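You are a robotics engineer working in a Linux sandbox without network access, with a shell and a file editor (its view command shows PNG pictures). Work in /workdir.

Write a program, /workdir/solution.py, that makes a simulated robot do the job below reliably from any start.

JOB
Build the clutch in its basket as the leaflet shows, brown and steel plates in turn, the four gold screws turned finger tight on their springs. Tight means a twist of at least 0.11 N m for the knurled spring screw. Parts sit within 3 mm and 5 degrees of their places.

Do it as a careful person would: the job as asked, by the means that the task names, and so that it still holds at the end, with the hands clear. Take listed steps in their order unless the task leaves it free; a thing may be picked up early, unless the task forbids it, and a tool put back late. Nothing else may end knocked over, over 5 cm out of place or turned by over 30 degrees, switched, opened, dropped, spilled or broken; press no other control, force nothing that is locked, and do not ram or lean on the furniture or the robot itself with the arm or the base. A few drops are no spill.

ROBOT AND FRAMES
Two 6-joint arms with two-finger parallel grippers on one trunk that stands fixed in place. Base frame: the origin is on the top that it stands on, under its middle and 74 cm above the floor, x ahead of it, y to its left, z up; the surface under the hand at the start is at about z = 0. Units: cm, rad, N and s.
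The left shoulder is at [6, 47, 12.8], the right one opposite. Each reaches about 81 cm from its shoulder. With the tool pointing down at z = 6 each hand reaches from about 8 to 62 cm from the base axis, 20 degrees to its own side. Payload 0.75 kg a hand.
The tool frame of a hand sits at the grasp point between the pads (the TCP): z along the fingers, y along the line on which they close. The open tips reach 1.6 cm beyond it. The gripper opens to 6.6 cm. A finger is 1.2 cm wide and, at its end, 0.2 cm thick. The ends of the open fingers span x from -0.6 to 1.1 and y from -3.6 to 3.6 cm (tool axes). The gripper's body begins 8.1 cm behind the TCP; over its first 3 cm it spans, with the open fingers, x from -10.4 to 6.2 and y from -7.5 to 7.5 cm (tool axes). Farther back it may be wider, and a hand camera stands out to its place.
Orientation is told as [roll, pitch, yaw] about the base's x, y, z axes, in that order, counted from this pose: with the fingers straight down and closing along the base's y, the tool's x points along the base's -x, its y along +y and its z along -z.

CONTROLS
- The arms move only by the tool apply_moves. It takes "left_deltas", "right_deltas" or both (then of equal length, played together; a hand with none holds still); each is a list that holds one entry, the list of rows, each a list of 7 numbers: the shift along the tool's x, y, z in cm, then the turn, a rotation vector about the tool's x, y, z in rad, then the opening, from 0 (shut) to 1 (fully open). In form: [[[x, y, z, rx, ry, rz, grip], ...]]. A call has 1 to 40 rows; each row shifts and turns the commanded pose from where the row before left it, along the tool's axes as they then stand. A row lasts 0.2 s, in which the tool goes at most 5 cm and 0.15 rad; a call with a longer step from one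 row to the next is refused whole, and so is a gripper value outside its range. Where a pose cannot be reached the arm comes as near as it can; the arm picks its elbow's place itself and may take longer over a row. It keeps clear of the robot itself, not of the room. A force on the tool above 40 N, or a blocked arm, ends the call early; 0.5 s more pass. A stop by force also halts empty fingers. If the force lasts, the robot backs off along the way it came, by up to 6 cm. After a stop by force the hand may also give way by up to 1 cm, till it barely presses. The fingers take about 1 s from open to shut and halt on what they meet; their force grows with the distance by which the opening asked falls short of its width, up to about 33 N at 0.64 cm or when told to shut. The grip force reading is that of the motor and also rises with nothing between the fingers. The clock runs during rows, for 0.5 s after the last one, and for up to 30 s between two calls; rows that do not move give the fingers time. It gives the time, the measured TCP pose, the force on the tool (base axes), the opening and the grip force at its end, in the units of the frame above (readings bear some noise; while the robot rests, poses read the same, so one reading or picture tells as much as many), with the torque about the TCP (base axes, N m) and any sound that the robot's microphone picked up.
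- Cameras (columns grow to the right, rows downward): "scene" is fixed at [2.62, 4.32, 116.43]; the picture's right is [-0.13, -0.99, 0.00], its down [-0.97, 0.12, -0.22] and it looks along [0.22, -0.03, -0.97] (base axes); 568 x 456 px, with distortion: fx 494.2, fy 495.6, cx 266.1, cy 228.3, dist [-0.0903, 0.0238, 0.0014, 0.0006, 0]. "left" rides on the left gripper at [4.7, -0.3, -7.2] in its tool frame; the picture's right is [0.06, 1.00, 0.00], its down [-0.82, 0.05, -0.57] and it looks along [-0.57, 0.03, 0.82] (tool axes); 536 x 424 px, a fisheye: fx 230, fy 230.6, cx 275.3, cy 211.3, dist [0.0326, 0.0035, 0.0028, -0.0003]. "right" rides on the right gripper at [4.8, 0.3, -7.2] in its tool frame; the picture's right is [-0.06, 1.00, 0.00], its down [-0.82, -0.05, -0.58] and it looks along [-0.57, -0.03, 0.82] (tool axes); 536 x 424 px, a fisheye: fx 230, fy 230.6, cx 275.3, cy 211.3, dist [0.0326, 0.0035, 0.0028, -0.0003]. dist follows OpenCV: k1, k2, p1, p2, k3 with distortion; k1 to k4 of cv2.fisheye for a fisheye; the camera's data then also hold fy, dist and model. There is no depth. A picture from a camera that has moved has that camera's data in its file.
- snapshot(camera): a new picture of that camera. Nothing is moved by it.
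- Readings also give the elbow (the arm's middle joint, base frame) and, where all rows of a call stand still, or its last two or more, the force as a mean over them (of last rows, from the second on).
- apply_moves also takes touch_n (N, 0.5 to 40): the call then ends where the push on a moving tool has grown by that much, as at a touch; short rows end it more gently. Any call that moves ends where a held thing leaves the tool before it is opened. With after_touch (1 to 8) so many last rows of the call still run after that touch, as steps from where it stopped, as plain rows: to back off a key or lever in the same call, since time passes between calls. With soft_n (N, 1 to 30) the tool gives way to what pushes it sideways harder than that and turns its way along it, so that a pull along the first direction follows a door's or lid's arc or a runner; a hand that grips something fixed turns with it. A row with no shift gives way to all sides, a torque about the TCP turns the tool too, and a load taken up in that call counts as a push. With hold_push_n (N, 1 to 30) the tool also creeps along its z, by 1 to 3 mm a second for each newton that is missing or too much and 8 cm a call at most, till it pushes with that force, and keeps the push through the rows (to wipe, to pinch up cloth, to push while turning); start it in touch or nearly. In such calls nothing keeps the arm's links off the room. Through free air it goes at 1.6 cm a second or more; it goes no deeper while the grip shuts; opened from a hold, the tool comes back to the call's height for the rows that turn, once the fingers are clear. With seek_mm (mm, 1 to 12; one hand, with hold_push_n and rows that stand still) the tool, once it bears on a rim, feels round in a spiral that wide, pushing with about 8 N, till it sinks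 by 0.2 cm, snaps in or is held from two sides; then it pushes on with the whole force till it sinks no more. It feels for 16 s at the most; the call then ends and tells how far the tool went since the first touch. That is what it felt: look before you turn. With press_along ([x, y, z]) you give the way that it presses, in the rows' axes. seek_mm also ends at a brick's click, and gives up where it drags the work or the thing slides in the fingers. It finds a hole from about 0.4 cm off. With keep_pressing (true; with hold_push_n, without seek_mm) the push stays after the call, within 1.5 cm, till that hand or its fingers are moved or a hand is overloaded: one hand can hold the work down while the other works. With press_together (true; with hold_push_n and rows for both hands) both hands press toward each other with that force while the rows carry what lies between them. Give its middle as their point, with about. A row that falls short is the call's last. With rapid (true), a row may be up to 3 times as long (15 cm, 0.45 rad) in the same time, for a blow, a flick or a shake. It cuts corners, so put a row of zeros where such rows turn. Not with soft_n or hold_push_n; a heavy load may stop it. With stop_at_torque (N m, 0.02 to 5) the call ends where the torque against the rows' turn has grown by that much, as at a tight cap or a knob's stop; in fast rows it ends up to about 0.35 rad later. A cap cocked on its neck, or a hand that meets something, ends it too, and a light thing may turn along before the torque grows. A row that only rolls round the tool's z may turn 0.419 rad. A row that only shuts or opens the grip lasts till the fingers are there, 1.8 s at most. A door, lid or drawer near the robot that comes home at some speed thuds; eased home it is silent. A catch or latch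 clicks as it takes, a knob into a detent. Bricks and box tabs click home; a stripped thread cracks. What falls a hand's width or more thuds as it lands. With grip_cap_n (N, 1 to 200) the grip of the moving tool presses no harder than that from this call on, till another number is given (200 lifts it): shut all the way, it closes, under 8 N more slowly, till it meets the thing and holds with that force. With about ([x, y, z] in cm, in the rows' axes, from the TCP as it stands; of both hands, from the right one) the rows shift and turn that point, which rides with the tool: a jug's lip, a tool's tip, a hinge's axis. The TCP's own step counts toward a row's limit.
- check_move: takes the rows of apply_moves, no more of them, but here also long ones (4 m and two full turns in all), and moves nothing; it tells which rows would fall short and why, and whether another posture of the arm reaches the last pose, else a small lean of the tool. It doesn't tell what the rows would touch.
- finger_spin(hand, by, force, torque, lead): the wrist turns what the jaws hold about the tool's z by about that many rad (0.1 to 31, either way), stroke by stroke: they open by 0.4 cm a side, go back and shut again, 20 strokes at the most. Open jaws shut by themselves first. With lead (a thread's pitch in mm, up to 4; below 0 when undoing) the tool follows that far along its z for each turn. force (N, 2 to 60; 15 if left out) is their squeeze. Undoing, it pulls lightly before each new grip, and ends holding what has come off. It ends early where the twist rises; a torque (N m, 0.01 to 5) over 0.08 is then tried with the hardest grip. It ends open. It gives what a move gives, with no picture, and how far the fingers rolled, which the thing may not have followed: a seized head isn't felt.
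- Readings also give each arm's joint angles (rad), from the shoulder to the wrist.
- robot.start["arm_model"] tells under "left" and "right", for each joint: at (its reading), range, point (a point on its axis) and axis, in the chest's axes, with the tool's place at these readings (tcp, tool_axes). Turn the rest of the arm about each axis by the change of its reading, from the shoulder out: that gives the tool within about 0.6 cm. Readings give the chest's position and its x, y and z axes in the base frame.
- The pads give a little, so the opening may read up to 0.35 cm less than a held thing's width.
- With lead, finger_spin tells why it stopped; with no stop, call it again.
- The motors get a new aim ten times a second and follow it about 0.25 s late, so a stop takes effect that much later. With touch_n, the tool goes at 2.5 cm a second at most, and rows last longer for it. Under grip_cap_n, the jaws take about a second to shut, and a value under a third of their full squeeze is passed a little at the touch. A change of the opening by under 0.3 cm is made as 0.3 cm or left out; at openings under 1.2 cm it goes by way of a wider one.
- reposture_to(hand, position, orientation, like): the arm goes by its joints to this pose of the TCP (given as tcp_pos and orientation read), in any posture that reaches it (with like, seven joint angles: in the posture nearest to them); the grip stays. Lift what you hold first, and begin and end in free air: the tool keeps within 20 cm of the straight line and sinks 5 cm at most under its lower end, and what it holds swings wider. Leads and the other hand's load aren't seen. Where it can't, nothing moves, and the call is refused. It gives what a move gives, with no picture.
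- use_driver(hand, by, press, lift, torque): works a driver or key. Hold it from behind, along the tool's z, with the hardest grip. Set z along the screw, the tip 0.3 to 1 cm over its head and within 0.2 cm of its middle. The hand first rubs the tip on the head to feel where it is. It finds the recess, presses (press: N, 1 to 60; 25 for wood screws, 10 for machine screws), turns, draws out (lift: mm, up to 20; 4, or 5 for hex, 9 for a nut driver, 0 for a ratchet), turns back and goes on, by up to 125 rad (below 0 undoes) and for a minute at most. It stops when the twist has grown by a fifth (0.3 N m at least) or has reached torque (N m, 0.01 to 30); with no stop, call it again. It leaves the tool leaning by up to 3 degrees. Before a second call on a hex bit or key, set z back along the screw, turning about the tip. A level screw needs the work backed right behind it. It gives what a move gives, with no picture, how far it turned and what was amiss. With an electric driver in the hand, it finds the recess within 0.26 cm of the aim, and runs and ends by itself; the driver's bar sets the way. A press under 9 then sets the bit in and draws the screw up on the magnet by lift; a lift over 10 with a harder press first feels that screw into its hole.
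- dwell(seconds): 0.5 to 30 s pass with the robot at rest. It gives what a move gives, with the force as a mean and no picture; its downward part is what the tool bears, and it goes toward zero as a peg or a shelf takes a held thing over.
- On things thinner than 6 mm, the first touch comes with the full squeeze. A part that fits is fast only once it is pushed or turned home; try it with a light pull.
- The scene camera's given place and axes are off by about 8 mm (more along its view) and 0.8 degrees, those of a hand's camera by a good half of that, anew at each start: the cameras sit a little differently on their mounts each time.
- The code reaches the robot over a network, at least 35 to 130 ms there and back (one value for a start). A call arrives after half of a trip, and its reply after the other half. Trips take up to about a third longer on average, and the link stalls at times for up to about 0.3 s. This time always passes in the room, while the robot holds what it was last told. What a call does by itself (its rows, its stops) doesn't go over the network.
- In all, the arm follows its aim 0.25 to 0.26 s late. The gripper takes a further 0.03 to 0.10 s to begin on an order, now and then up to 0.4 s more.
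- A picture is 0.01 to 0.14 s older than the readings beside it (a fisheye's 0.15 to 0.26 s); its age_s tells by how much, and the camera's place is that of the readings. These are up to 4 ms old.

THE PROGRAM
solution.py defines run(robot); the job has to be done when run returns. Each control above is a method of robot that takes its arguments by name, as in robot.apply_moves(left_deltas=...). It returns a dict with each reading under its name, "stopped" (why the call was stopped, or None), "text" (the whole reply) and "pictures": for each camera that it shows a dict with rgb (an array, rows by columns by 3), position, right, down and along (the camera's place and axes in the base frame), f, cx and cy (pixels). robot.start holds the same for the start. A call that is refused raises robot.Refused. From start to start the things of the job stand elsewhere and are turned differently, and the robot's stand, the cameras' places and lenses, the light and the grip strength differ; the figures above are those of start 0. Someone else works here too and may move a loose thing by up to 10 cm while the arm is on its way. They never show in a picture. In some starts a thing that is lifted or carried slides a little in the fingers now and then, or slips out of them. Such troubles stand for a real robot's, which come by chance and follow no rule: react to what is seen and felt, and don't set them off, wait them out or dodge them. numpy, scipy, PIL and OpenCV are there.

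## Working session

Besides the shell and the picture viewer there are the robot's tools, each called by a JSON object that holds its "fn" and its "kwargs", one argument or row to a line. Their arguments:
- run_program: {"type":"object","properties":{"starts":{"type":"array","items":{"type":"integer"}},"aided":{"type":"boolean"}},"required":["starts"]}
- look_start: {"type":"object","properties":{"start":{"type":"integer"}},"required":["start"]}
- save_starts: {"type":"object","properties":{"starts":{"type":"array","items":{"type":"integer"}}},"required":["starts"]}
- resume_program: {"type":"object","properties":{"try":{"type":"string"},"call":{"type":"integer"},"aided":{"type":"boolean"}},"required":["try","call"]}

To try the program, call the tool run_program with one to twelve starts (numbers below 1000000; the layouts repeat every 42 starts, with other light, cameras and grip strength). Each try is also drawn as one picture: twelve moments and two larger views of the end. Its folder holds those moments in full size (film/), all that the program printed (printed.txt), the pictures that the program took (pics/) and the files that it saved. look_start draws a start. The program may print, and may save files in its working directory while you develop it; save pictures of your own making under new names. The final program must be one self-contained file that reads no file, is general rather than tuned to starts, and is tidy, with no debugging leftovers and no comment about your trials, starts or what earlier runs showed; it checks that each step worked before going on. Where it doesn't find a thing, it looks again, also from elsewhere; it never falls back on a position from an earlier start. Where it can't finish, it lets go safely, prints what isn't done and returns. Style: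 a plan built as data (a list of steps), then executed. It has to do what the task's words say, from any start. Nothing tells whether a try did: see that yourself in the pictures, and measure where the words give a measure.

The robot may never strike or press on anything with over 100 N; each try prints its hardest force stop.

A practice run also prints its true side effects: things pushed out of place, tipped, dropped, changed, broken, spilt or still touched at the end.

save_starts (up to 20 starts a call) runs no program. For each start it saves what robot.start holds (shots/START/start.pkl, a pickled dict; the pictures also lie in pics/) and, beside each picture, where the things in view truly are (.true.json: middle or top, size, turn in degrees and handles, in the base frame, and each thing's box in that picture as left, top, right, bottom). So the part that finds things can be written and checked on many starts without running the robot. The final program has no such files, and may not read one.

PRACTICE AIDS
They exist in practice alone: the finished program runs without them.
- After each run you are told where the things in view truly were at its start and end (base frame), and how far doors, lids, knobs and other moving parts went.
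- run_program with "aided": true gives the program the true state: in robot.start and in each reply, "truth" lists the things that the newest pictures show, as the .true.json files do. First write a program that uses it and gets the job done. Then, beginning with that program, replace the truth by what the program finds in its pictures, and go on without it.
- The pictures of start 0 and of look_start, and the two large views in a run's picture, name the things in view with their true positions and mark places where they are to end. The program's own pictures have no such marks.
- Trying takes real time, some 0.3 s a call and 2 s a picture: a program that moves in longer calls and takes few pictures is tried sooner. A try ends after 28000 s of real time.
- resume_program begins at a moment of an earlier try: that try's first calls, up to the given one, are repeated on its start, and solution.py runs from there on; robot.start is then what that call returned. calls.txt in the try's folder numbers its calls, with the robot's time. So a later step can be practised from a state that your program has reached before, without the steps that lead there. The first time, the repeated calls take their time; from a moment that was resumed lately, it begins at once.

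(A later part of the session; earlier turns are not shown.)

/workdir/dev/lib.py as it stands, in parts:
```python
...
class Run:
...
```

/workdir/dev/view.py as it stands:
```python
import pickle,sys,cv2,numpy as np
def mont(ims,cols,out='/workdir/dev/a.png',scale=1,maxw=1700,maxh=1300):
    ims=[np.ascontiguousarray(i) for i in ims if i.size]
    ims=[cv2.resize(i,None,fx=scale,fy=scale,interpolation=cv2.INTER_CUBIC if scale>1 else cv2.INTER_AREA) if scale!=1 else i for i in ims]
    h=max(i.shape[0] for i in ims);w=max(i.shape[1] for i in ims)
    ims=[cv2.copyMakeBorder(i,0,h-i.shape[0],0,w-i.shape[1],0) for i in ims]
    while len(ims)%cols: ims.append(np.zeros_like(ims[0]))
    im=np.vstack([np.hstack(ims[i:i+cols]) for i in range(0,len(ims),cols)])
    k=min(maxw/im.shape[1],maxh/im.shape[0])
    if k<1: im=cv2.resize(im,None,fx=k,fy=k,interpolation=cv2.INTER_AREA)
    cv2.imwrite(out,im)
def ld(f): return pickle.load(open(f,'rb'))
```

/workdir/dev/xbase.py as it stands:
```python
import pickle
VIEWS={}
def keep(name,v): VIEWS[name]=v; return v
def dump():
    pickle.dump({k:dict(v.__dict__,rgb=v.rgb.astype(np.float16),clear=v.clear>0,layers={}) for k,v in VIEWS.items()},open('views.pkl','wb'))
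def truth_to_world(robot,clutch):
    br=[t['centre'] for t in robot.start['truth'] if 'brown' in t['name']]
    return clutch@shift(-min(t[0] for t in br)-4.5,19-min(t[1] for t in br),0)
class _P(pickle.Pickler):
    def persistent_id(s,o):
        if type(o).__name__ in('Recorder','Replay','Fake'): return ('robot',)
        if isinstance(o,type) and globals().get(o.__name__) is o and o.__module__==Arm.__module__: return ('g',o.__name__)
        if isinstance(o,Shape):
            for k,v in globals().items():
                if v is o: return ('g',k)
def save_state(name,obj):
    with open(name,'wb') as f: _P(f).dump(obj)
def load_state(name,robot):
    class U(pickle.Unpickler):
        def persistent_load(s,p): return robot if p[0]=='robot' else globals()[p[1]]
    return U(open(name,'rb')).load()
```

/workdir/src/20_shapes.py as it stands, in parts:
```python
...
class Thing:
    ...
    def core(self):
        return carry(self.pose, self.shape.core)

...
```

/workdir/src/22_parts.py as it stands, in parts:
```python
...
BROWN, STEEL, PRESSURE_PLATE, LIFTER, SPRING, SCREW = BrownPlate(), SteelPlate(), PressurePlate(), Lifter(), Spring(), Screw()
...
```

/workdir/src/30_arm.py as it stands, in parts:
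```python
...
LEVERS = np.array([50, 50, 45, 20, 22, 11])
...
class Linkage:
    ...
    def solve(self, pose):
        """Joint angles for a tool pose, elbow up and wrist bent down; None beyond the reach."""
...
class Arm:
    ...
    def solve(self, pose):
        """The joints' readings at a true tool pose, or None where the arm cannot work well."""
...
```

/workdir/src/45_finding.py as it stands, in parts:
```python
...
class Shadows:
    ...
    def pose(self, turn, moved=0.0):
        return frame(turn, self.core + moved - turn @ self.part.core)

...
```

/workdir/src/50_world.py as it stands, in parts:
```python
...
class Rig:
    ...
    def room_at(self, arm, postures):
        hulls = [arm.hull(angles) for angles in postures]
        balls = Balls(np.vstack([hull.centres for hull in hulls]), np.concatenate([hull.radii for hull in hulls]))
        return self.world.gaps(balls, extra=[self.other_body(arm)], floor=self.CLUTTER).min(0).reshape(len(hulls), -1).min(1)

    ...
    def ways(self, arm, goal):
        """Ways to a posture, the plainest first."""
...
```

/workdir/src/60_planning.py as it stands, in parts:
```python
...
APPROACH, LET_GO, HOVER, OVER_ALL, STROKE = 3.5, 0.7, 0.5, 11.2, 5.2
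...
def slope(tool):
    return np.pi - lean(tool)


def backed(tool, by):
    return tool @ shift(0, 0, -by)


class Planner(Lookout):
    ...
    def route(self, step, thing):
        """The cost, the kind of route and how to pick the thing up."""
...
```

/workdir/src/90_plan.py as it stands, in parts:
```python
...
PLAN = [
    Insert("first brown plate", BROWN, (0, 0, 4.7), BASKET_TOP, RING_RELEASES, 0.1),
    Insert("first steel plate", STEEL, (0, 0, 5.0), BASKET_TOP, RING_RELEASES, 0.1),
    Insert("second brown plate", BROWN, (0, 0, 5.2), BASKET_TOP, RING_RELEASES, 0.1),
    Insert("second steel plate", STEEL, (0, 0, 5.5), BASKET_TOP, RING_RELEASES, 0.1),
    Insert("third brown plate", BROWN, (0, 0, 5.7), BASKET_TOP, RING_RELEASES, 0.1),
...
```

```bash
cd /workdir; cat src/55_lookout.py src/60_planning.py
```

```text
# ---------------------------------------------------------------- looking about

class Lookout(Rig):
    """Finds out where the arms truly are and what lies where."""

    def __init__(self, robot, parts):
        super().__init__(robot, parts)
        self.dice, self.setbacks = np.random.default_rng(0), 0

    def noise(self):
        """Added to costs, so that after a setback another way is tried."""
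        return 0.7 * min(self.setbacks, 4) * self.dice.random()

    def use(self, arm):
        self.park(self.other(arm))

    def free_postures(self, arm, poses, room):
        postures = [arm.solve(pose) for pose in poses if arm.strain(pose) < 2.5]
        return [angles for angles, gap in zip(postures, self.room_at(arm, postures)) if gap > room] if postures else []

    def look_from(self, arm, angles):
        self.travel(arm, arm.tool_at(angles))
        return arm.look()

    def first_views(self):
        yield [arm.view_from(self.robot.start["pictures"][arm.side]) for arm in self.arms]
        for arm in self.arms:
            self.use(arm)
            for place in lattice((32, 24), np.sign(arm.shoulder[1]) * np.array([0, -10, 12]), [0]).reshape(-1, 3):
                poses = [arm.look_pose(place, arm.bearing(place), slant, 34) for slant in (0.3, 0.5, 0.7)]
                yield [self.look_from(arm, angles) for angles in self.free_postures(arm, poses, 2)[:1]]

    def find_the_clutch(self):
        self.world.keep_out(11, 48)
        for views in self.first_views():
            fits = [fit for view in views for fit in find_clutch(view)]
            if fits:
                pose = max(fits, key=lambda fit: fit.support).pose
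                self.world.clutch = Thing(CLUTCH, shift(*pose[:2, 3], 0) @ yawed(heading(pose)))
                self.world.keep_out(8, pose[0, 3] + 20)
                return
        raise Trouble("the clutch basket is nowhere to be seen")

    def calibrate(self, arm, clutch_known):
        """Look at the clutch from all sides, and learn the arm's errors from where it appears."""
        clutch = self.world.clutch
        middle = carry(clutch.pose, 3 * Z)
        poses = [arm.look_pose(middle, arm.bearing(middle) + turn, slant, distance, aside) for slant in (0.2, 0.45, 0, 0.75, -0.3)
                 for turn in both_ways(0.8, 1.6, 2.5) for distance in (28, 24) for aside in both_ways(0.3)]
        postures = self.free_postures(arm, poses, 4.5)
        views, sightings = [], []
        for angles in varied(postures, 8) + varied(postures[1::2], 8):
            view = self.look_from(arm, angles)
            fit = fit_clutch_roughly(view, clutch.pose)
            if fit.support > 0.68 and fit.count > 200 and abs(difference(clutch.pose, fit.pose)[5]) < 0.4:
                views.append(view)
                sightings.append(Sighting.of(view, fit))
                clutch.pose, misfit = calibrate(arm, sightings, clutch.pose, clutch_known)
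                if len(sightings) >= 8 and misfit < 1.5:
                    break
        else:
            if len(sightings) < 5 or misfit > 3:
                raise Trouble(f"the {arm.side} camera does not show the clutch well enough")
        for view in views:
            view.tool, view.pose = arm.tool_at(view.angles), arm.tool_at(view.angles) @ arm.mount
        arm.white = white_balance(views, clutch)
        if not clutch_known:
            clutch.pose = max((clutch.pose, clutch.pose @ yawed(np.pi / 2)),
                              key=lambda pose: fit_edges(views, outline_of(CLUTCH), pose, [0.1] * 3 + [0.005] * 3, (2, 1.5)).support)

    def survey(self, arm):
        """Pictures that show the arm's part of the table, each place from several sides."""
        cells = lattice(np.arange(1, 72, 3), np.arange(-63, 64, 3), [1]).reshape(-1, 3)
        own, foreign = (np.hypot(*(cells - each.shoulder)[:, :2].T) for each in (arm, self.other(arm)))
        cells = cells[(own > 11) & (own < 70) & (own < foreign + 8)]
        inward = -np.sign(arm.shoulder[1])
        poses = [frame(hand_axes(inward * bearing + turn, slant), arm.shoulder * [1, 1, 0] + rot(inward * bearing * Z) @ [reach, 0, height])
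                 for bearing in np.arange(-0.7, 1.5, 0.3) for reach, height in ((18, 22), (28, 22), (38, 22), (47, 19), (42, 32))
                 for turn in both_ways(0.9, 1.8) for slant in (0.15, 0.5)]
        postures = self.free_postures(arm, poses, 3)
        eye, worth = arm.look(), []
        for angles in postures:
            eye.tool, eye.pose = arm.tool_at(angles), arm.tool_at(angles) @ arm.mount
            distance = np.linalg.norm(cells - eye.eye, axis=1)
            worth.append(eye.sees(cells) * ramp(distance, 52, 32) * ramp(eye.eye[2] / distance, 0.45, 0.7))
        lack, chosen = np.full(len(cells), 2.6), []
        while len(chosen) < 11:
            gains = np.minimum(worth, lack) @ lack
            gains[chosen] = 0
            if gains.max() < 0.04 * len(cells):
                break
            chosen.append(int(gains.argmax()))
            lack = np.maximum(lack - worth[chosen[-1]], 0)
        return [self.look_from(arm, angles) for angles in varied([postures[k] for k in chosen], len(chosen))]

    def close_views(self, thing, arm=None, count=2, distance=None):
        """Pictures of a thing from close by and from different sides."""
        arm = arm or min(self.arms, key=lambda arm: arm.range_to(thing.core))
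        self.use(arm)
        near = distance or (17 if isinstance(thing.shape, SmallPart) else 23)
        options = []
        for turn, slant, farther in lattice(np.linspace(-np.pi, np.pi, 12, endpoint=False), (0.15, 0.4, 0.65, 0.9), (0, 4, 9)).reshape(-1, 3):
            pose = arm.look_pose(thing.core, arm.bearing(thing.core) + turn, slant, near + farther)
            cost = arm.strain(pose) + 0.2 * farther + 2 * abs(slant - 0.4) + 0.2 * abs(turn) + self.noise()
            if np.isfinite(cost):
                options.append((cost, arm.solve(pose), (pose @ arm.mount)[:3, 3]))
        rooms = self.room_at(arm, [angles for _, angles, _ in options]) if options else []
        options = [(cost + 6 * np.mean(~unhidden(eye, thing.rims, self.world.besides(thing))), angles, unit(eye - thing.core))
                   for (cost, angles, eye), room in zip(options, rooms) if room > 2.5]
        views = []
        while options and len(views) < count:
            _, angles, side = min(options, key=lambda option: option[0])
            views.append(self.look_from(arm, angles))
            options = [(cost + 12 * max(0, 0.6 - np.linalg.norm(other - side)), later, other) for cost, later, other in options if later is not angles]
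        if not views:
            raise Trouble(f"the {thing.shape.name} cannot be looked at")
        return views

    def note_parts(self, views, low, high, parts):
        """Add to the loose things those missing parts that the pictures show."""
        world = self.world
        charts = [Chart(views, low, high, z) for z in (1.3, 0.3, 2.2)]
        for part in parts:
            world.loose += find_parts(views, part, charts, world.things, world.missing(part), world.mirages[part])

    def look_over(self):
        """Calibrate both arms and find everything on the table."""
        world, views = self.world, []
        for arm in self.arms:
            arm.feel_friction()
        self.find_the_clutch()
        for rank, arm in enumerate(sorted(self.arms, key=lambda arm: arm.range_to(world.clutch.pose[:3, 3]))):
            self.use(arm)
            self.calibrate(arm, rank > 0)
            views += self.survey(arm)
        for shape, z in ((LEAFLET, 0.3), (REST, 1.3), (RACK, 2.2)):
            world.fixtures += find_fixtures(views, shape, Chart(views, *TABLE, z), world.standing)
        if any(thing.shape is LEAFLET for thing in world.fixtures):
            world.forbidden.pop()
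        self.note_parts(views, *TABLE, PARTS)

    def search(self, part):
        """Look the whole table over again for a part."""
        views = []
        for arm in self.arms:
            self.use(arm)
            views += self.survey(arm)
        self.note_parts(views, *TABLE, [part])
        self.world.mirages[part].clear()

    def search_near(self, part, place):
        """Look for a part that has gone from a place."""
        views = self.close_views(Thing(part, frame(at=place * [1, 1, 0])), count=4, distance=30)
        self.note_parts(views, place[:2] - 15, place[:2] + 15, [part])

    def examine(self, thing):
        """Measure a loose thing's pose from close by; tells whether it is still there."""
        others = self.world.besides(thing)
        pose, score = locate(self.close_views(thing), thing.shape, thing.pose, others)
        if score > 0.55 - 0.03 * self.setbacks and not is_taken(Thing(thing.shape, pose), others):
            thing.pose = pose
            return True
        self.world.loose.remove(thing)
        self.world.mirages[thing.shape].append(frame(at=thing.core))
        self.search_near(thing.shape, thing.core)
        return False
# ---------------------------------------------------------------- choosing grips and routes

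APPROACH, LET_GO, HOVER, OVER_ALL, STROKE = 3.5, 0.7, 0.5, 11.2, 5.2


@dataclass(eq=False)
class Insert:
    """Put a part in: its origin's place in the clutch, the height at which it meets its guide, heights to let go at."""
    name: str
    part: Part
    seat: tuple
    entry: float
    releases: tuple
    play: float
    slant: float = 0.95
    slack: float = 0.3

    def at(self, z):
        return shift(*self.seat[:2], z)

    @property
    def over(self):
        return OVER_ALL - self.part.lowest(np.eye(4))


@dataclass(eq=False)
class Tighten:
    """Turn the screw on a post down to a height, until it takes more than a twist."""
    name: str
    post: tuple
    tight: float
    twist: float

    def at(self, z):
        return shift(*self.post, z)


@dataclass
class Take:
    arm: Arm
    grip: Grip
    pose: np.ndarray
    opening: float


def cheapest(options, surcharge, most=np.inf):
    """Of (cost, choice) pairs, the best once surcharge(choice), a costly (cost, result), is added."""
    best = (np.inf, None)
    for count, (cost, choice) in enumerate(sorted(options, key=lambda option: option[0])):
        if cost + 0.25 >= best[0] or count >= most:
            break
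        more, result = surcharge(choice)
        if cost + more < best[0]:
            best = (cost + more, result)
    return best


def slope(tool):
    return np.pi - lean(tool)


def backed(tool, by):
    return tool @ shift(0, 0, -by)


class Planner(Lookout):
    """Each method gives the cost of the best way and that way; the cost is infinite where there is none."""

    def crowding(self, arm, tool, opening, skip=None, on_table=False, wanted=0.6):
        """What it costs that the hand comes near to things."""
        angles = arm.solve(tool)
        if angles is None:
            return np.inf
        balls = (fingers(opening) + HAND_BODY).moved(tool) + Balls.at(arm.linkage.forearm(angles), 5.5).moved(arm.foot)
        gaps = self.world.gaps(balls, skip).min(1)[int(on_table):]
        return np.inf if gaps.min() < wanted / 15 else 3 * np.sum(ramp(gaps, wanted, 0) ** 2)

    def awkwardness(self, arm, tool, steepest=1.0):
        return arm.strain(tool) + 2 * slope(tool) ** 2 + self.noise() if slope(tool) < steepest else np.inf

    def placing(self, arm, step, grip_pose, width, turns=None):
        """The turn of the part in its seat, and the height at which to let go."""
        def tool(turn, z):
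            return self.world.clutch.pose @ step.at(z) @ turn @ grip_pose

        def surcharge(turn):
            way_down = arm.strain(tool(turn, step.over)) / 3 + self.crowding(arm, tool(turn, step.entry + 1.5), width)
            heights = [(way_down + 0.7 * k, z) for k, z in enumerate(step.releases)]
            return cheapest(heights, lambda z: (self.crowding(arm, tool(turn, z), width + LET_GO), (turn, z)))

        return cheapest([(self.awkwardness(arm, tool(turn, step.entry), step.slant), turn) for turn in turns or step.part.symmetries], surcharge)

    def taking(self, thing, onward):
        """How to pick a thing up; onward(arm, grip) is the cost of what is to follow."""
        onward = cache(onward)

        def surcharge(take):
            tool = thing.pose @ take.pose

            def nearness(opening):
                costs = (self.crowding(take.arm, backed(tool, back), opening, thing, take.grip.on_table) / (1 + back) for back in (0, 1.2, APPROACH))
                return sum(costs), replace(take, opening=opening)

            if take.grip.on_table and carry(tool, TIP)[2] > 0.25:
                return np.inf, None
            cost, best = cheapest([(cost, take.grip.width + gap) for cost, gap in ((0, 1.6), (0.8, 1.0), (3, 0.6))], nearness)
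            return (cost + onward(take.arm, take.grip) if best else cost), best

        arms = [arm for arm in self.arms if arm.range_to(thing.core) < 80]
        takes = [Take(arm, grip, turn @ grip.pose, 0) for arm in arms for grip in thing.shape.grips for turn in thing.shape.symmetries]
        return cheapest([(take.grip.cost + self.awkwardness(take.arm, thing.pose @ take.pose), take) for take in takes], surcharge)

    def final_grips(self, arm, step):
        """The best grips with which an arm can put the part in."""
        grips = sorted((grip for grip in step.part.grips if grip.upper), key=lambda grip: grip.cost)
        costs = ((grip.cost + self.placing(arm, step, grip.pose, grip.width)[0], grip) for grip in grips)
        return sorted(islice((entry for entry in costs if entry[0] < np.inf), 5), key=lambda entry: entry[0])[:2]

    def meeting(self, giver, grip_pose, width, final_grips):
        """Where the giver is to hold out the part, and how the other arm takes it."""
        taker, holding = self.other(giver), (fingers(width + 1) + HAND_BODY).moved(grip_pose)
        takes = []
        for (cost, grip), turn in product(final_grips, np.arange(8) * np.pi / 4):
            pose = yawed(turn + np.arctan2(-grip_pose[0, 1], grip_pose[1, 1])) @ grip.pose
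            hand = fingers(grip.width + 1.8) + HAND_BODY
            gap = min(np.min(holding.distance(hand.moved(backed(pose, back)).centres) - hand.radii) for back in (0, 2))
            if gap > 0.3:
                takes.append((cost + 2 * ramp(gap, 1.0, 0.3), Take(taker, grip, pose, grip.width + 1.8)))

        def room(arm, tool, opening):
            return self.crowding(arm, tool, opening, wanted=6) + self.crowding(arm, backed(tool, 6), opening, wanted=6)

        def surcharge(pose):
            cost, take = cheapest([(cost + taker.strain(pose @ take.pose), take) for cost, take in takes],
                                  lambda take: (room(taker, pose @ take.pose, take.opening), take), 3)
            return cost + room(giver, pose @ grip_pose, width) if take else cost, (pose, take)

        toward = np.sign(taker.shoulder[1]) * np.pi / 2
        turns = [rot((toward + turn) * Z) @ rot((np.pi / 2 - rise) * Y) @ rot(roll * Z)
                 for turn in both_ways(0.4, 0.8) for rise in (0, 0.5, 1.0) for roll in np.arange(8) * np.pi / 4] if takes else []
        poses = [frame(turn, place) for turn in turns for place in lattice((20, 30, 40), (-10, 0, 10), (17, 24)).reshape(-1, 3)]
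        least = min((cost for cost, _ in takes), default=0)
        cost, way = cheapest([(giver.strain(pose @ grip_pose) + 0.06 * pose[2, 3] + (apart(pose, self.world.clutch.pose) < 8) + least + self.noise(), pose)
                              for pose in poses], surcharge, 150)
        return cost - least, way

    def direct(self, step, thing):
        return self.taking(thing, lambda arm, grip: self.placing(arm, step, grip.pose, grip.width)[0] if grip.upper else np.inf)

    def hand_to_hand(self, step, thing):
        if not isinstance(thing.shape, SmallPart):
            return np.inf, None
        final_grips = {arm: self.final_grips(self.other(arm), step) for arm in self.arms}
        onward = {arm: min((cost for cost, _ in grips), default=np.inf) for arm, grips in final_grips.items()}
        return self.taking(thing, lambda arm, grip: np.inf if grip.upper else onward[arm])

    def layings(self, arm, part, grip_pose, width, skip=None):
        """Free places on the table for a held part, the handiest for both arms first."""
        spots = lattice(np.arange(9, 54, 3), np.arange(-42, 43, 3), [0.8]).reshape(-1, 3)
        free = self.world.gaps(Balls.at(spots, part.solids[0].radius + 2), skip)[1:].min(0)
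        options = []
        for rank, stance in enumerate(part.stances):
            posture = min((frame(rot(stance * Y)) @ turn for turn in part.symmetries), key=lambda posture: slope(posture @ grip_pose))
            posture = frame(at=-carry(posture, part.core) * [1, 1, 0] - part.lowest(posture) * Z) @ posture
            if slope(posture @ grip_pose) < 0.95:
                options += [(0.15 * max(each.range_to(spot) for each in self.arms) + 3 * rank + ramp(room, 2, 0) + self.noise(), spot, posture)
                            for spot, room in zip(spots, free) if room > 0]
        used = []
        for _, spot, posture in sorted(options, key=lambda option: option[0]):
            if all(np.linalg.norm(spot - earlier) > 5 for earlier in used):
                poses = [shift(*spot[:2], 0) @ yawed(turn) @ posture for turn in np.arange(12) * np.pi / 6]
                cost, pose = cheapest([(self.awkwardness(arm, pose @ grip_pose), pose) for pose in poses], lambda pose: (
                    sum(self.crowding(arm, backed(shift(0, 0, 0.2) @ pose @ grip_pose, back), width + 1.4, skip, True, 1.5) for back in (0, APPROACH)), pose))
                if cost < 8:
                    used.append(spot)
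                    yield pose

    def laying(self, arm, step, grip_pose, width, skip=None):
        """A place on the table from which the part can go on to its seat."""
        for pose in islice(self.layings(arm, step.part, grip_pose, width, skip), 6):
            thing = Thing(step.part, pose)
            if self.direct(step, thing)[0] < 16 or self.hand_to_hand(step, thing)[0] < 16:
                return pose
        return None

    def by_the_table(self, step, thing):
        return self.taking(thing, lambda arm, grip: np.inf if self.laying(arm, step, grip.pose, grip.width, thing) is None else 0.0)

    def route(self, step, thing):
        """The cost, the kind of route and how to pick the thing up."""
        best = (np.inf, None, None)
        for kind, toll in ((self.direct, 0), (self.hand_to_hand, 8), (self.by_the_table, 14)):
            if toll + 2 < best[0]:
                cost, take = kind(step, thing)
                best = min(best, (cost + toll, kind, take), key=lambda way: way[0])
        return best
```

```bash
cd /workdir; ls runs/021_start0 | head -40; grep -n "=====" runs/021_start0/log.txt; cat dev/rec.py dev/xexp.py; cat dev/lib.py
```

```text
calls.txt
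film
film.png
log.txt
meta.pkl
pics
printed.txt
rec.pkl
solution.py
state00_88.pkl
state01_118.pkl
state02_163.pkl
state03_192.pkl
state04_222.pkl
state05_248.pkl
state06_298.pkl
state07_353.pkl
state08_887.pkl
state09_920.pkl
2:[88 v41] ===== first brown plate t 158.6 cpu 21
21:[118 v50] ===== first steel plate t 218.0 cpu 24
46:[163 v62] ===== second brown plate t 283.0 cpu 30
63:[192 v70] ===== second steel plate t 329.2 cpu 33
80:[222 v78] ===== third brown plate t 383.6 cpu 39
97:[248 v86] ===== lifter t 425.7 cpu 42
124:[298 v99] ===== pressure plate t 498.3 cpu 45
149:[353 v117] ===== spring 1 t 598.9 cpu 51
405:[887 v239] ===== spring 2 t 1407.5 cpu 81
422:[920 v247] ===== spring 3 t 1466.1 cpu 83
# ---- dev recorder
import pickle as _pk, time as _time
class Recorder:
    def __init__(s,robot):
        s._r=robot; s.start=robot.start; s.Refused=robot.Refused; s.log=[]; s.truth=robot.start.get('truth'); s.t=0
    @staticmethod
    def pack(r):
        r=dict(r)
        if r.get('pictures'):
            r['pictures']={k:{**p,'rgb':cv2.imencode('.png',p['rgb'])[1]} for k,p in r['pictures'].items()}
        return r
    def __getattr__(s,name):
        def call(**kw):
            try: r=getattr(s._r,name)(**kw)
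            except s.Refused as e:
                s.log.append((name,kw,str(e))); raise
            s.log.append((name,kw,s.pack(r))); s.t=r.get('t',s.t)
            if r.get('truth'): s.truth=r['truth']
            return r
        return call
    def save(s): _pk.dump((s.pack(s.start),s.log),open('rec.pkl','wb'))
_run=run
def run(robot):
    global REC
    np.set_printoptions(precision=2,suppress=True,linewidth=170)
    REC=r=Recorder(robot)
    try: _run(r)
    finally: r.save(); print('calls',len(r.log),'pics',sum(l[0]=='snapshot' for l in r.log),'cpu',round(_time.process_time()))
KIND={'brown':BROWN,'steel':STEEL,'press':PRESSURE_PLATE,'clutc':LIFTER,'green':SPRING,'knurl':SCREW}
HEIGHT={BROWN:.3,STEEL:.2,PRESSURE_PLATE:2.6,LIFTER:3.4,SPRING:2.4,SCREW:.25}
def truths(kind,T=None): return [t for t in (T or REC.truth) if KIND.get(t['name'][:5]) is kind]
def tpose(t,W):
    k=KIND[t['name'][:5]];c=np.array(t['centre'],float)
    R=rot(np.radians(t['yaw'])*Z)@rot(np.radians(t['tilt'])*X)
    return W@frame(R,c)@shift(0,0,-HEIGHT[k]/2)
def six(d): return f"{d[:3]*10} mm {np.degrees(d[3:])} deg"
import glob,pickle,sys,json,time
sys.path.insert(0,'/workdir/dev')
from view import mont,ld
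for _f in sorted(glob.glob('/workdir/src/*.py')): exec(compile(open(_f).read(),_f,'exec'),globals())
np.set_printoptions(precision=3,suppress=True,linewidth=160)
def read_tool(r,h): return frame(Rotation.from_euler('xyz',r[h+'_orientation']).as_matrix()@np.diag([-1.,1,-1]),r[h+'_tcp_pos'])
def read_cam(p): return frame(squared_up(np.array([p['right'],p['down'],p['along']]).T),p['position'])
def overlay(v,pts,sc=3,pad=12,gam=.8,cols=((0,255,0),(255,0,255),(0,255,255),(255,255,0))):
    im=cv2.resize((255*np.clip(v.rgb[:,:,::-1]/255.,0,1)**gam).astype(np.uint8),None,fx=sc,fy=sc,interpolation=cv2.INTER_CUBIC)
    if not isinstance(pts,list): pts=[pts]
    al=[]
    for k,P in enumerate(pts):
        if not len(P): continue
        uv=v.project(P);al.append(uv)
        for p in (uv+.5)*sc-.5: cv2.circle(im,tuple(np.round(p).astype(int)),1,cols[k%len(cols)],-1)
    if pad is None or not al: return im[::-1,::-1]
    uv=np.vstack(al);a=np.maximum((uv.min(0)-pad)*sc,0).astype(int);b=((uv.max(0)+pad)*sc).astype(int)
    return im[a[1]:b[1],a[0]:b[0]][::-1,::-1]
def unpack(r):
    if isinstance(r,str): return r
    r=dict(r)
    if r.get('pictures'): r['pictures']={k:{**p,'rgb':cv2.imdecode(p['rgb'],-1)} for k,p in r['pictures'].items()}
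    return r
class EndOfReplay(BaseException): pass
class Replay:
    class Refused(Exception): pass
    def __init__(s,d,stop=None):
        d=sorted(glob.glob(f'/workdir/runs/{d}*'))[0] if '/' not in d else d
        st,s.log=ld(d+'/rec.pkl'); s.start=unpack(st); s.i=0; s.stop=stop; s.truth=s.start.get('truth'); s.t=0; s.dir=d
    def __getattr__(s,name):
        def call(**kw):
            if s.i>=len(s.log) or s.i==s.stop: raise EndOfReplay()
            n,k,r=s.log[s.i]
            if n!=name or (k.keys()!=kw.keys()) or k.get('camera')!=kw.get('camera'): raise EndOfReplay(f'diverged at {s.i}: {n} vs {name}')
            s.i+=1
            if isinstance(r,str): raise s.Refused(r)
            s.t=r.get('t',s.t)
            if r.get('truth'): s.truth=r['truth']
            return unpack(r)
        return call
def bgr(v,gam=.8): return (255*np.clip(v.rgb[::-1,::-1,::-1]/255.,0,1)**gam).astype(np.uint8)
def load_views(d):
    out={}
    for k,x in ld(sorted(glob.glob(f'/workdir/runs/{d}*'))[0]+'/views.pkl').items():
        v=View.__new__(View);v.__dict__.update(x);v.layers={};v.rgb=v.rgb.astype(np.float32);v.clear=v.field=v.clear.astype(np.float32);v.opening=0;out[k]=v
    return out
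def ortho(v,x0,x1,y0,y1,z,res=.05,gam=.8):
    g=np.stack(np.meshgrid(np.arange(x1,x0,-res),np.arange(y1,y0,-res),[z],indexing='ij'),-1)[:,:,0]
    im=v.sample(v.rgb,v.project(g),cv2.INTER_CUBIC);return (255*np.clip(im[:,:,::-1]/255.,0,1)**gam).astype(np.uint8)
exec(open('/workdir/dev/xbase.py').read());exec(open('/workdir/dev/xexp.py').read())
NAMED={p.name:p for p in PARTS};NAMED.update(Clutch=CLUTCH,Rest=REST,Rack=RACK,Leaflet=LEAFLET)
class Run:
    def __init__(s,d):
        s.dir=sorted(glob.glob(f'/workdir/runs/{d}*'))[0];s.meta=ld(s.dir+'/meta.pkl');s.start,s.log=ld(s.dir+'/rec.pkl')
        from truth import things
        s.s=int(s.dir.split('start')[1].split('_')[0])%42;br=[t['centre'] for t in things(s.s) if 'brown' in t['name']]
        c=[p for n,p,_ in s.meta[-1]['things'] if n=='Clutch'][0];s.clutch=c;c=c@yawed(wrapped(heading(c),np.pi/2)-heading(c));s.W=c@shift(-min(t[0] for t in br)-4.5,19-min(t[1] for t in br),0)
    def view(s,i):
        m=s.meta[i];r=s.log[m['call']][2] if m['call']>=0 and s.log[m['call']][0]=='snapshot' else s.start
        v=View(unpack(r)['pictures'][m['side']],m['pose'],m['white']);v.tool,v.angles=m['tool'],m['angles'];mask_hand(v,v.tool,m['opening']);v.m=m;v.index=i;return v
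    def things(s,i,built=None): return [Thing(NAMED[n],p) for n,p,b in s.meta[i]['things'] if n in NAMED and built in(None,b)]
    def truth(s,i,part,near):
        T=truths(part,s.meta[i]['truth']);t=min(T,key=lambda t:np.linalg.norm(carry(s.W,t['centre'])-near));return carry(s.W,t['centre']),t
def pts(v,part,pose,others=()): return np.vstack([carry(pose,e.points) for e,_ in outline_of(part,others)(v,pose)])
def crop(v,centre,P,half=45,sc=4,gam=.7,mask=False):
    im=overlay(v,P,sc,None,gam)[::-1,::-1]
    if mask: im=im.copy();im[...,2][cv2.resize(v.clear,None,fx=sc,fy=sc)<.5]+=40
    c=(v.project(centre)*sc).astype(int);h=half*sc
    im=cv2.copyMakeBorder(np.ascontiguousarray(im),h,h,h,h,0);return im[c[1]:c[1]+2*h,c[0]:c[0]+2*h][::-1,::-1]
```

```bash
cd /workdir; awk '/===== spring 1/,0' runs/021_start0/log.txt | cut -c1-190 | head -70
```

```text
[353 v117] ===== spring 1 t 598.9 cpu 51
[357 v119] locate spring [18.7  3.2  1.4] score 0.85 truth err [-0.5 -0.7  1.9] tilt 0/0 yaw -141
[357 v119] route 0.1 direct
[357 v119] PICK spring left [18.7  3.2  1.4] slope 0.12 upper True table False open 3.4
[360 v120] spot (0.2 -0.2 -1.3 mm|-0.0 0.3 0.0) 0.89 n55 truth err [-0.3 -0.9  0.5] tilt 0/0 yaw -141
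[368 v120] grasp left w 1.65 of 1.76 miss (1.8 -0.4 1.0 mm|0.4 1.0 -0.5)
[370 v121] hold (4.6 -0.3 -3.5 mm|-0.3 -7.3 0.2) w 1.65 0.76 n29 truth err [ 0.8 -4.1 -4.1] tilt 1/8 yaw -141
[370 v121] INSERT left slope 0.23
[372 v122] hold (1.0 -0.3 -1.5 mm|-0.9 -1.5 0.7) w 1.65 0.97 n31 truth err [ 2.6 -4.3 -4.5] tilt 8/2 yaw -123
[372 v122]  clutch (-0.4 -0.1 -0.3 mm|0.1 0.1 0.0) 0.95 n221 part at (-0.7 0.3 111.8 mm|1.0 1.6 0.8)
[375 v123] hold (0.3 -0.1 -0.4 mm|-0.3 -0.4 0.2) w 1.65 0.94 n31 truth err [ 3.  -4.7 -4.6] tilt 9/1 yaw -123
[375 v123]  clutch (-0.2 0.0 -0.2 mm|0.0 0.1 -0.0) 0.92 n185 part at (-0.5 -0.6 94.6 mm|0.4 1.2 0.3)
[379 v124] hold (0.1 -0.1 -0.3 mm|-0.3 0.1 0.2) w 1.65 0.94 n31 truth err [ 3.  -5.  -5.5] tilt 9/1 yaw -124
[379 v124]  clutch (-0.2 -0.2 -0.4 mm|0.1 0.0 0.1) 0.93 n187 part at (-1.0 0.5 95.9 mm|0.4 1.2 -0.3)
[383 v125] hold (-0.0 -0.0 0.1 mm|-0.1 -0.2 0.0) w 1.65 0.94 n31 truth err [ 3.2 -5.2 -4.9] tilt 9/1 yaw -124
[383 v125]  clutch (-0.1 -0.1 -0.4 mm|0.1 0.1 -0.0) 0.93 n180 part at (-1.0 0.5 93.5 mm|0.8 1.0 -0.2)
[386 v126] hold (-0.1 -0.0 0.0 mm|0.1 0.1 -0.0) w 1.65 0.94 n31 truth err [ 3.9 -4.4 -5.3] tilt 9/1 yaw -124
[386 v126]  clutch (0.0 -0.0 -0.4 mm|0.1 0.1 0.1) 0.95 n188 part at (-0.4 -0.1 96.1 mm|0.4 0.5 -0.2)
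[391 v127] hold (-1.3 0.2 0.3 mm|0.9 14.1 -0.6) w 1.67 0.96 n27 truth err [ 3.3 -5.2 -6.3] tilt 22/14 yaw -122
[391 v127]  clutch (-0.2 -0.3 -0.6 mm|0.0 0.1 0.1) 0.94 n139 part at (1.8 -5.0 78.7 mm|-13.6 -5.0 -0.7)
[391 v127] lowered False
[393 v128] hold (0.5 -0.1 -0.2 mm|-0.2 -0.7 0.2) w 1.67 0.93 n29 truth err [ 3.9 -5.8 -6.1] tilt 21/12 yaw -122
[393 v128]  clutch (-0.1 -0.0 -0.2 mm|0.1 0.1 0.1) 0.88 n154 part at (0.9 -2.0 89.3 mm|-11.5 -4.2 -0.4)
[397 v129] hold (0.2 0.0 -0.5 mm|0.2 -0.3 -0.0) w 1.67 0.90 n29 truth err [ 2.8 -4.5 -7.4] tilt 8/1 yaw -121
[397 v129]  clutch (-0.3 0.1 -0.1 mm|0.1 0.1 -0.0) 0.96 n181 part at (-0.2 -0.4 93.8 mm|0.6 -0.5 0.0)
[401 v130] hold (0.1 0.0 -0.1 mm|0.0 -0.0 -0.0) w 1.67 0.93 n29 truth err [ 3.  -4.5 -7.9] tilt 8/1 yaw -121
[401 v130]  clutch (-0.1 0.0 -0.4 mm|0.1 0.1 -0.0) 0.93 n182 part at (0.4 1.8 96.5 mm|0.9 -0.7 0.0)
[405 v131] hold (0.0 -0.0 -0.2 mm|-0.1 0.3 0.0) w 1.67 0.93 n28 truth err [ 2.8 -4.2 -7.8] tilt 8/0 yaw -120
[405 v131]  clutch (-0.3 -0.0 -0.3 mm|0.1 0.1 0.0) 0.92 n197 part at (-0.4 -0.9 96.4 mm|0.1 -0.4 0.1)
[409 v132] hold (0.1 0.0 -0.0 mm|0.2 -0.7 -0.0) w 1.67 0.93 n29 truth err [ 3.5 -4.8 -8.6] tilt 8/2 yaw -120
[409 v132]  clutch (-0.4 -0.5 -0.2 mm|0.0 0.2 -0.0) 0.94 n178 part at (0.1 2.1 95.7 mm|1.6 -0.5 0.1)
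[412 v133] hold (-0.2 0.0 0.1 mm|-0.2 0.4 0.0) w 1.67 0.93 n28 truth err [ 3.5 -4.5 -8.2] tilt 8/1 yaw -121
[412 v133]  clutch (-0.5 -0.2 -0.3 mm|0.0 0.2 -0.0) 0.93 n188 part at (-0.5 0.0 96.1 mm|0.7 -0.4 -0.1)
[415 v133] press (-3.1 0.5 11.4 mm|-0.1 -2.4 -0.0) t: 682.4 left_tcp_pos: [34.48, 1.26, 10.64] left_orientation: [0.025, -0.101, -1.075] left_force: [3.8, -7.2, 3.5] left_mean force: [3.84, 
[416 v134] hold (-0.7 0.1 2.0 mm|0.1 1.1 -0.2) w 1.67 0.89 n28 truth err [ 3.4 -4.1 -7.6] tilt 11/3 yaw -121
[416 v134]  clutch (-0.1 -0.2 -0.4 mm|-0.0 0.1 0.1) 0.91 n154 part at (1.7 -4.1 72.9 mm|-2.8 -1.0 -0.2)
[416 v134] lowered False
[418 v135] hold (0.4 -0.1 -0.1 mm|-0.5 -1.4 0.2) w 1.67 0.93 n30 truth err [ 3.5 -3.9 -7.6] tilt 10/1 yaw -121
[418 v135]  clutch (-0.2 0.2 -0.4 mm|0.1 0.1 -0.0) 0.92 n221 part at (1.6 -3.8 98.8 mm|-1.2 0.0 0.1)
[422 v136] hold (0.2 -0.0 -0.2 mm|-0.2 -0.1 0.1) w 1.67 0.87 n30 truth err [ 2.4 -4.6 -8.4] tilt 8/1 yaw -121
[422 v136]  clutch (-0.6 0.1 -0.3 mm|0.1 0.1 0.0) 0.94 n180 part at (-0.3 0.7 93.9 mm|0.7 0.9 0.0)
[426 v137] hold (-0.1 0.0 0.1 mm|0.2 0.2 -0.0) w 1.67 0.90 n30 truth err [ 3.5 -4.5 -8.2] tilt 8/1 yaw -121
[426 v137]  clutch (-0.3 -0.0 -0.1 mm|0.1 0.2 0.0) 0.95 n184 part at (-0.5 0.7 96.0 mm|0.3 0.6 -0.0)
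[428 v138] hold (-0.0 0.0 0.1 mm|-0.2 -0.0 -0.0) w 1.67 0.90 n29 truth err [ 2.8 -5.  -8.1] tilt 8/1 yaw -121
[428 v138]  clutch (-0.3 0.0 -0.3 mm|0.1 0.2 0.0) 0.94 n185 part at (-0.3 0.3 96.2 mm|0.1 0.7 -0.0)
[433 v139] hold (0.8 -0.1 -0.9 mm|-1.0 -5.2 0.5) w 1.67 0.53 0.59 0.66 0.70 0.74 n30 truth err [  3.3  -5.1 -10.8] tilt 19/5 yaw -121
[433 v139]  clutch (-0.2 -0.1 -0.6 mm|0.0 0.2 0.0) 0.95 n150 part at (-0.3 0.9 77.0 mm|4.5 2.2 0.5)
[433 v139] lowered False
[434 v139] TROUBLE the spring 1 does not go in in ['carry_out', 'advance', 'pass_on', 'g', 'insert'] 0.53 0.59 0.66 0.70 0.74 n30
[437 v139] INSERT left slope 0.13
[439 v140] hold (-3.6 0.1 -3.8 mm|3.0 32.1 0.3) w 1.67 0.69 0.66 0.58 0.66 0.46 0.50 0.46 0.46 0.56 0.42 0.33 0.38 0.61 0.60 0.48 0.60 0.92 n32 truth err [-6.8 -8.5 -9.7] tilt 29/32 yaw 161
[439 v140]  clutch (-0.3 -0.1 -0.1 mm|0.0 0.1 -0.0) 0.95 n195 part at (2.7 -9.6 112.3 mm|-30.5 -10.3 -0.6)
[443 v141] hold (0.1 0.1 -0.1 mm|0.2 -0.2 -0.1) w 1.67 0.95 n22 truth err [ -1.3  -3.5 -14.3] tilt 3/0 yaw 165
[443 v141]  clutch (-0.5 0.0 -0.3 mm|-0.0 0.2 -0.1) 0.93 n159 part at (1.7 -0.2 91.1 mm|0.1 -0.0 0.1)
[447 v142] hold (-0.2 -0.2 0.3 mm|-0.0 -0.0 0.3) w 1.67 0.88 n24 truth err [ -2.   -2.8 -13.3] tilt 3/0 yaw 165
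[447 v142]  clutch (-0.4 0.1 -0.2 mm|0.0 0.2 -0.0) 0.91 n167 part at (0.7 -0.5 98.0 mm|0.1 0.0 0.7)
[451 v143] hold (-0.0 -0.1 0.1 mm|-0.1 0.0 0.1) w 1.67 0.83 n24 truth err [ -1.9  -3.  -13.3] tilt 3/1 yaw 165
[451 v143]  clutch (-0.5 -0.1 -0.3 mm|-0.1 0.2 0.0) 0.91 n168 part at (-0.1 0.1 99.0 mm|0.2 0.9 0.2)
[455 v144] hold (0.2 0.2 -0.3 mm|0.3 -0.1 -0.1) w 1.67 0.91 n23 truth err [ -2.   -3.2 -14.2] tilt 4/1 yaw 165
[455 v144]  clutch (-0.4 -0.2 -0.1 mm|-0.1 0.2 -0.0) 0.93 n168 part at (1.3 0.4 97.0 mm|0.6 0.7 0.4)
[459 v145] hold (-0.1 -0.1 -0.0 mm|-0.1 0.0 0.1) w 1.67 0.88 n24 truth err [ -1.3  -2.8 -14.2] tilt 4/1 yaw 165
[459 v145]  clutch (-0.8 0.1 -0.2 mm|-0.1 0.2 -0.1) 0.91 n169 part at (0.3 0.9 97.1 mm|0.8 1.1 0.9)
[463 v146] hold (0.0 -0.0 0.1 mm|-0.0 -0.0 0.0) w 1.67 0.82 n22 truth err [ -1.7  -3.3 -14. ] tilt 3/0 yaw 164
[463 v146]  clutch (-0.5 0.3 -0.2 mm|0.1 0.3 -0.0) 0.89 n168 part at (-0.8 -0.4 94.3 mm|0.1 0.1 -0.3)
[470 v147] hold (-0.1 0.2 0.3 mm|0.3 -0.0 -0.1) w 1.67 0.92 n24 truth err [ -1.7  -3.1 -13.4] tilt 2/1 yaw 164
[470 v147]  clutch (-0.6 -0.3 -0.4 mm|-0.1 0.2 -0.1) 0.79 n164 part at (0.4 0.6 77.0 mm|0.4 -0.7 -0.4)
[470 v147] lowered False
[472 v148] hold (-0.1 -0.1 -0.1 mm|-0.3 0.1 0.1) w 1.67 0.86 n22 truth err [ -1.8  -3.3 -13.4] tilt 3/0 yaw 164
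[472 v148]  clutch (-0.5 0.2 -0.1 mm|-0.0 0.1 -0.0) 0.88 n169 part at (-1.5 0.2 97.8 mm|0.1 -0.1 0.1)
[474 v149] hold (0.0 -0.0 -0.0 mm|-0.1 -0.0 -0.0) w 1.67 0.86 n22 truth err [ -1.4  -3.7 -14. ] tilt 3/0 yaw 164
```

```bash
cd /workdir; grep -n -B6 "no free way" runs/021_start0/log.txt | cut -c1-200 | head -50; cat runs/021_start0/printed.txt | head -40
```

```text
266-[615 v176] route 0.5 direct
267-[615 v176] PICK spring left [11.8  0.6  1.4] slope 0.01 upper True table False open 3.4
268-[618 v177] spot (0.3 0.1 -1.2 mm|-0.4 0.1 -0.0) 0.89 n55 truth err [ 0.5 -1.1  0.3] tilt 0/1 yaw -134
269-[624 v177] grasp left w 1.67 of 1.76 miss (-0.1 -0.0 0.2 mm|-0.6 0.3 0.4)
270-[626 v178] hold (2.0 -0.2 -2.6 mm|0.9 -4.3 0.0) w 1.67 0.84 n31 truth err [ 1.7 -1.3 -3. ] tilt 0/4 yaw -134
271-[626 v178] PUT DOWN at [12.  0. -0.] lean 0.00
272:[626 v178] TROUBLE the left arm finds no free way in ['advance', 'pass_on', 'g', 'put_down', 'travel'] 0.84 n31
--
369-[817 v224] route 1.1 direct
370-[817 v224] PICK spring left [ 8.9 -6.2  1.3] slope 0.11 upper True table False open 3.4
371-[821 v225] spot (-0.6 -0.6 -1.6 mm|1.0 1.2 -0.1) 0.96 n54 truth err [ 0.4 -0.7 -0.3] tilt 0/1 yaw 166
372-[829 v225] grasp left w 1.65 of 1.76 miss (0.6 0.5 -0.2 mm|-0.8 0.7 -0.1)
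373-[831 v226] hold (1.0 -0.1 -1.0 mm|0.1 -2.2 0.0) w 1.65 0.85 n26 truth err [ 1.4 -0.6 -1.7] tilt 1/3 yaw 165
374-[831 v226] PUT DOWN at [15. -9. -0.] lean 0.00
375:[831 v226] TROUBLE the left arm finds no free way in ['advance', 'pass_on', 'g', 'put_down', 'travel'] 0.85 n26
--
420-[920 v247]  clutch (-0.6 -0.8 -0.6 mm|-0.3 0.1 0.1) 0.85 n271
421-[920 v247] settled (-0.6 -0.6 1.1 mm|0.1 -0.7 -0.0) 0.93 0.93 0.73 0.69 0.67 0.58 0.40 n55 truth err [ 0.4 -0.7  0.6] tilt 0/1 yaw -55
422-[920 v247] ===== spring 3 t 1466.1 cpu 83
423-[925 v249] locate spring [ 9.1 -0.6  1.3] score 0.81 truth err [-0.2 -1.5  1.1] tilt 0/1 yaw -72
424-[925 v249] route 1.0 direct
425-[925 v249] PICK spring left [ 9.1 -0.6  1.3] slope 0.30 upper True table False open 3.4
426:[926 v249] TROUBLE the left arm finds no free way in ['advance', 'fetch', 'g', 'pick', 'travel'] 0.93 0.93 0.73 0.69 0.67 0.58 0.40 n55
--
593-[1420 v347] route 0.5 direct
594-[1420 v347] PICK spring right [11.9  0.1  1.3] slope 0.13 upper True table False open 3.4
595-[1424 v348] spot (-0.8 -0.7 -1.3 mm|0.5 -0.4 -0.0) 0.89 n56 truth err [-1.4 -0.8 -0. ] tilt 0/1 yaw -86
596-[1430 v348] grasp right w 1.68 of 1.76 miss (0.3 -1.1 0.4 mm|-0.2 -0.5 0.2)
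597-[1432 v349] hold (1.2 -0.2 -0.9 mm|-1.0 -1.2 0.1) w 1.68 0.87 n31 truth err [-1.7 -0.5 -0.9] tilt 1/2 yaw -86
598-[1432 v349] PUT DOWN at [12. -6. -0.] lean 0.00
599:[1432 v349] TROUBLE the right arm finds no free way in ['advance', 'pass_on', 'g', 'put_down', 'travel'] 0.87 n31
pressure plate: the pressure plate is not where it was
spring 1: the spring 1 does not go in
spring 1: the spring 1 does not go in
spring 1: the left arm finds no free way
spring 1: the spring 1 does not go in
spring 1: the spring 1 sits badly in the fingers
spring 1: the left arm finds no free way
spring 3: the left arm finds no free way
spring 3: the spring 3 does not go in
spring 3: the right arm finds no free way
spring 3: the spring 3 does not go in
spring 3: the spring 3 does not go in
Stopped: gave up on spring 3. Not done: spring 3, spring 4, screw 1, tightening screw 1, screw 2, tightening screw 2, screw 3, tightening screw 3, screw 4, tightening screw 4.
t 2618.8
calls 1575 pics 381 cpu 126
```

```bash
cd /workdir/dev; cat > t5.py <<'E'
from lib import *
R=Run('021')
class Fake: pass
B=load_state(R.dir+'/state09_920.pkl',Fake())
arm=B.arms[1];arm.angles=R.meta[249]['angles'];arm.opening=3.4;arm.grip=3.4/6.6
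th=[t for t in B.world.loose if t.shape is SPRING and abs(t.core[0]-9.1)<1][0]
th.pose=R.meta[249]['located'][1]
c,k,take=B.route(PLAN[9],th);print(c,take.arm.side,slope(th.pose@take.pose))
goal=arm.solve(backed(th.pose@take.pose,APPROACH))
print(arm.angles,goal)
for way in B.ways(arm,goal):
    stops=[arm.angles,*way]
    postures=np.vstack([np.linspace(a,b,2+int(np.linalg.norm((b-a)*LEVERS)/2)) for a,b in zip(stops,stops[1:])])
    gone=np.r_[0,np.cumsum(np.linalg.norm(np.diff(postures,axis=0)*LEVERS,axis=1))]
    room=B.room_at(arm,postures)
    wanted=np.minimum(2.8,np.minimum(room[0]+0.15*gone,room[-1]+0.15*(gone[-1]-gone))-0.2)
    print(len(way),'lack %.1f'%np.max(wanted-room),np.round(room[::max(1,len(room)//25)],1),room[-1])
E
python t5.py
```

```text
0.994114908405556 left 0.3036449381849722
[ 1.209  0.58   1.285  0.592  1.467 -1.997] [1.446 0.775 0.951 0.102 1.663 0.377]
1 lack 1.1 [-2.3 -1.6 -1.3 -1.2 -1.  -0.6 -0.2  0.3  0.9  1.5  2.1  1.9  1.6  1.1  0.9  0.9  1.2  1.6  2.2] 2.1675130531060853
2 lack 1.6 [-2.3 -2.  -2.1 -2.  -2.  -1.9 -1.7 -1.3 -0.9 -0.4  0.1  0.5  0.7  1.   1.4  1.7  1.2  1.   1.   1.2  1.6  2.2] 2.1675130531060853
2 lack 1.7 [-2.3 -1.6 -1.4 -1.3 -1.1 -0.8 -0.4  0.1  0.1 -0.1 -0.2 -0.2 -0.1  0.   0.3  0.5  0.8  1.1  1.1  1.2  1.4  1.7  2.2  2.2  2.2  2.2  2.2  2.2  2.2  2.2  2.2] 2.1675130531060853
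3 lack 1.9 [-2.3 -2.  -2.1 -2.  -2.  -2.1 -2.1 -2.  -1.9 -1.7 -1.4 -1.  -0.6 -0.6 -0.4 -0.2 -0.   0.3  0.7  1.1  1.   1.1  1.3  1.7  2.2  2.2  2.2  2.2  2.2  2.2  2.2
  2.2  2.2] 2.1675130531060853
3 lack 5.1 [-2.3 -0.3  1.6  1.2  2.1  3.9  4.3  5.5  6.   6.   6.   6.   6.   6.   6.   6.   5.9  3.5  1.3 -0.4 -1.3 -2.2 -2.2 -1.3  0.   1.3] 2.1675130531060853
4 lack 5.1 [-2.3 -2.  -0.9  1.3  1.2  1.7  3.3  4.3  5.2  6.   6.   6.   6.   6.   6.   6.   6.   6.   4.3  2.   0.1 -1.1 -1.9 -2.3 -1.6 -0.4  0.9  2.2] 2.1675130531060853
4 lack 5.1 [-2.3 -0.3  1.6  1.2  2.1  3.9  4.3  5.5  6.   6.   6.   6.   6.   6.   6.   6.   6.   4.   2.   0.3 -0.9 -1.7 -2.3 -2.  -1.1  0.1  1.4  2.2  2.2  2.2] 2.1675130531060853
5 lack 5.1 [-2.3 -2.  -0.9  1.3  1.2  1.7  3.3  4.3  5.2  6.   6.   6.   6.   6.   6.   6.   6.   6.   4.8  2.7  0.8 -0.6 -1.4 -2.2 -2.2 -1.5 -0.3  1.   2.2  2.2  2.2] 2.1675130531060853
3 lack 5.1 [-2.3 -0.9  1.2  1.1  1.7  3.1  4.4  5.1  6.   6.   6.   6.   6.   6.   6.   6.   6.   5.5  3.3  1.4 -0.2 -1.2 -2.  -2.3 -1.8 -0.7  0.6  1.8] 2.1675130531060853
4 lack 5.1 [-2.3 -2.  -0.9  1.   1.2  1.2  2.2  4.   4.7  5.6  6.   6.   6.   6.   6.   6.   6.   6.   6.   4.7  2.6  0.8 -0.6 -1.3 -2.2 -2.2 -1.4 -0.3  1.   2.2] 2.1675130531060853
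4 lack 5.2 [-2.3 -0.9  1.2  1.1  1.7  3.1  4.4  5.1  6.   6.   6.   6.   6.   6.   6.   6.   6.   5.7  3.7  1.8  0.2 -0.9 -1.5 -2.3 -2.3 -1.6 -0.6  0.5  1.5  2.2  2.2
  2.2] 2.1675130531060853
5 lack 5.2 [-2.3 -2.   0.4  1.2  1.4  3.3  4.7  6.   6.   6.   6.   6.   6.   6.   5.7  3.   0.7 -0.9 -1.9 -2.4 -1.6 -0.3  1.2  2.2  2.2] 2.1675130531060853
3 lack 5.1 [-2.3 -0.8  0.6  1.5  1.2  1.5  2.4  3.8  3.9  4.5  5.5  6.   6.   6.   6.   6.   6.   6.   6.   6.   6.   6.   6.   5.3  3.5  1.8  0.4 -0.7 -1.3 -2.  -2.3
 -2.1 -1.4 -0.6  0.4  1.3  2.2] 2.1675130531060853
4 lack 5.1 [-2.3 -2.  -0.8  1.7  1.3  2.3  4.   4.6  6.   6.   6.   6.   6.   6.   6.   6.   6.   3.5  1.1 -0.7 -1.6 -2.3 -1.8 -0.6  0.9  2.2] 2.1675130531060853
4 lack 5.1 [-2.3 -0.1  1.5  1.2  2.4  3.8  4.5  6.   6.   6.   6.   6.   6.   6.   6.   6.   4.3  2.1  0.2 -1.  -1.9 -2.3 -1.7 -0.5  0.8  2.2  2.2  2.2] 2.1675130531060853
5 lack 5.1 [-2.3 -2.  -0.8  1.7  1.3  2.3  4.   4.6  6.   6.   6.   6.   6.   6.   6.   6.   6.   4.3  2.1  0.2 -1.  -1.9 -2.3 -1.7 -0.5  0.8  2.2  2.2  2.2] 2.1675130531060853
```

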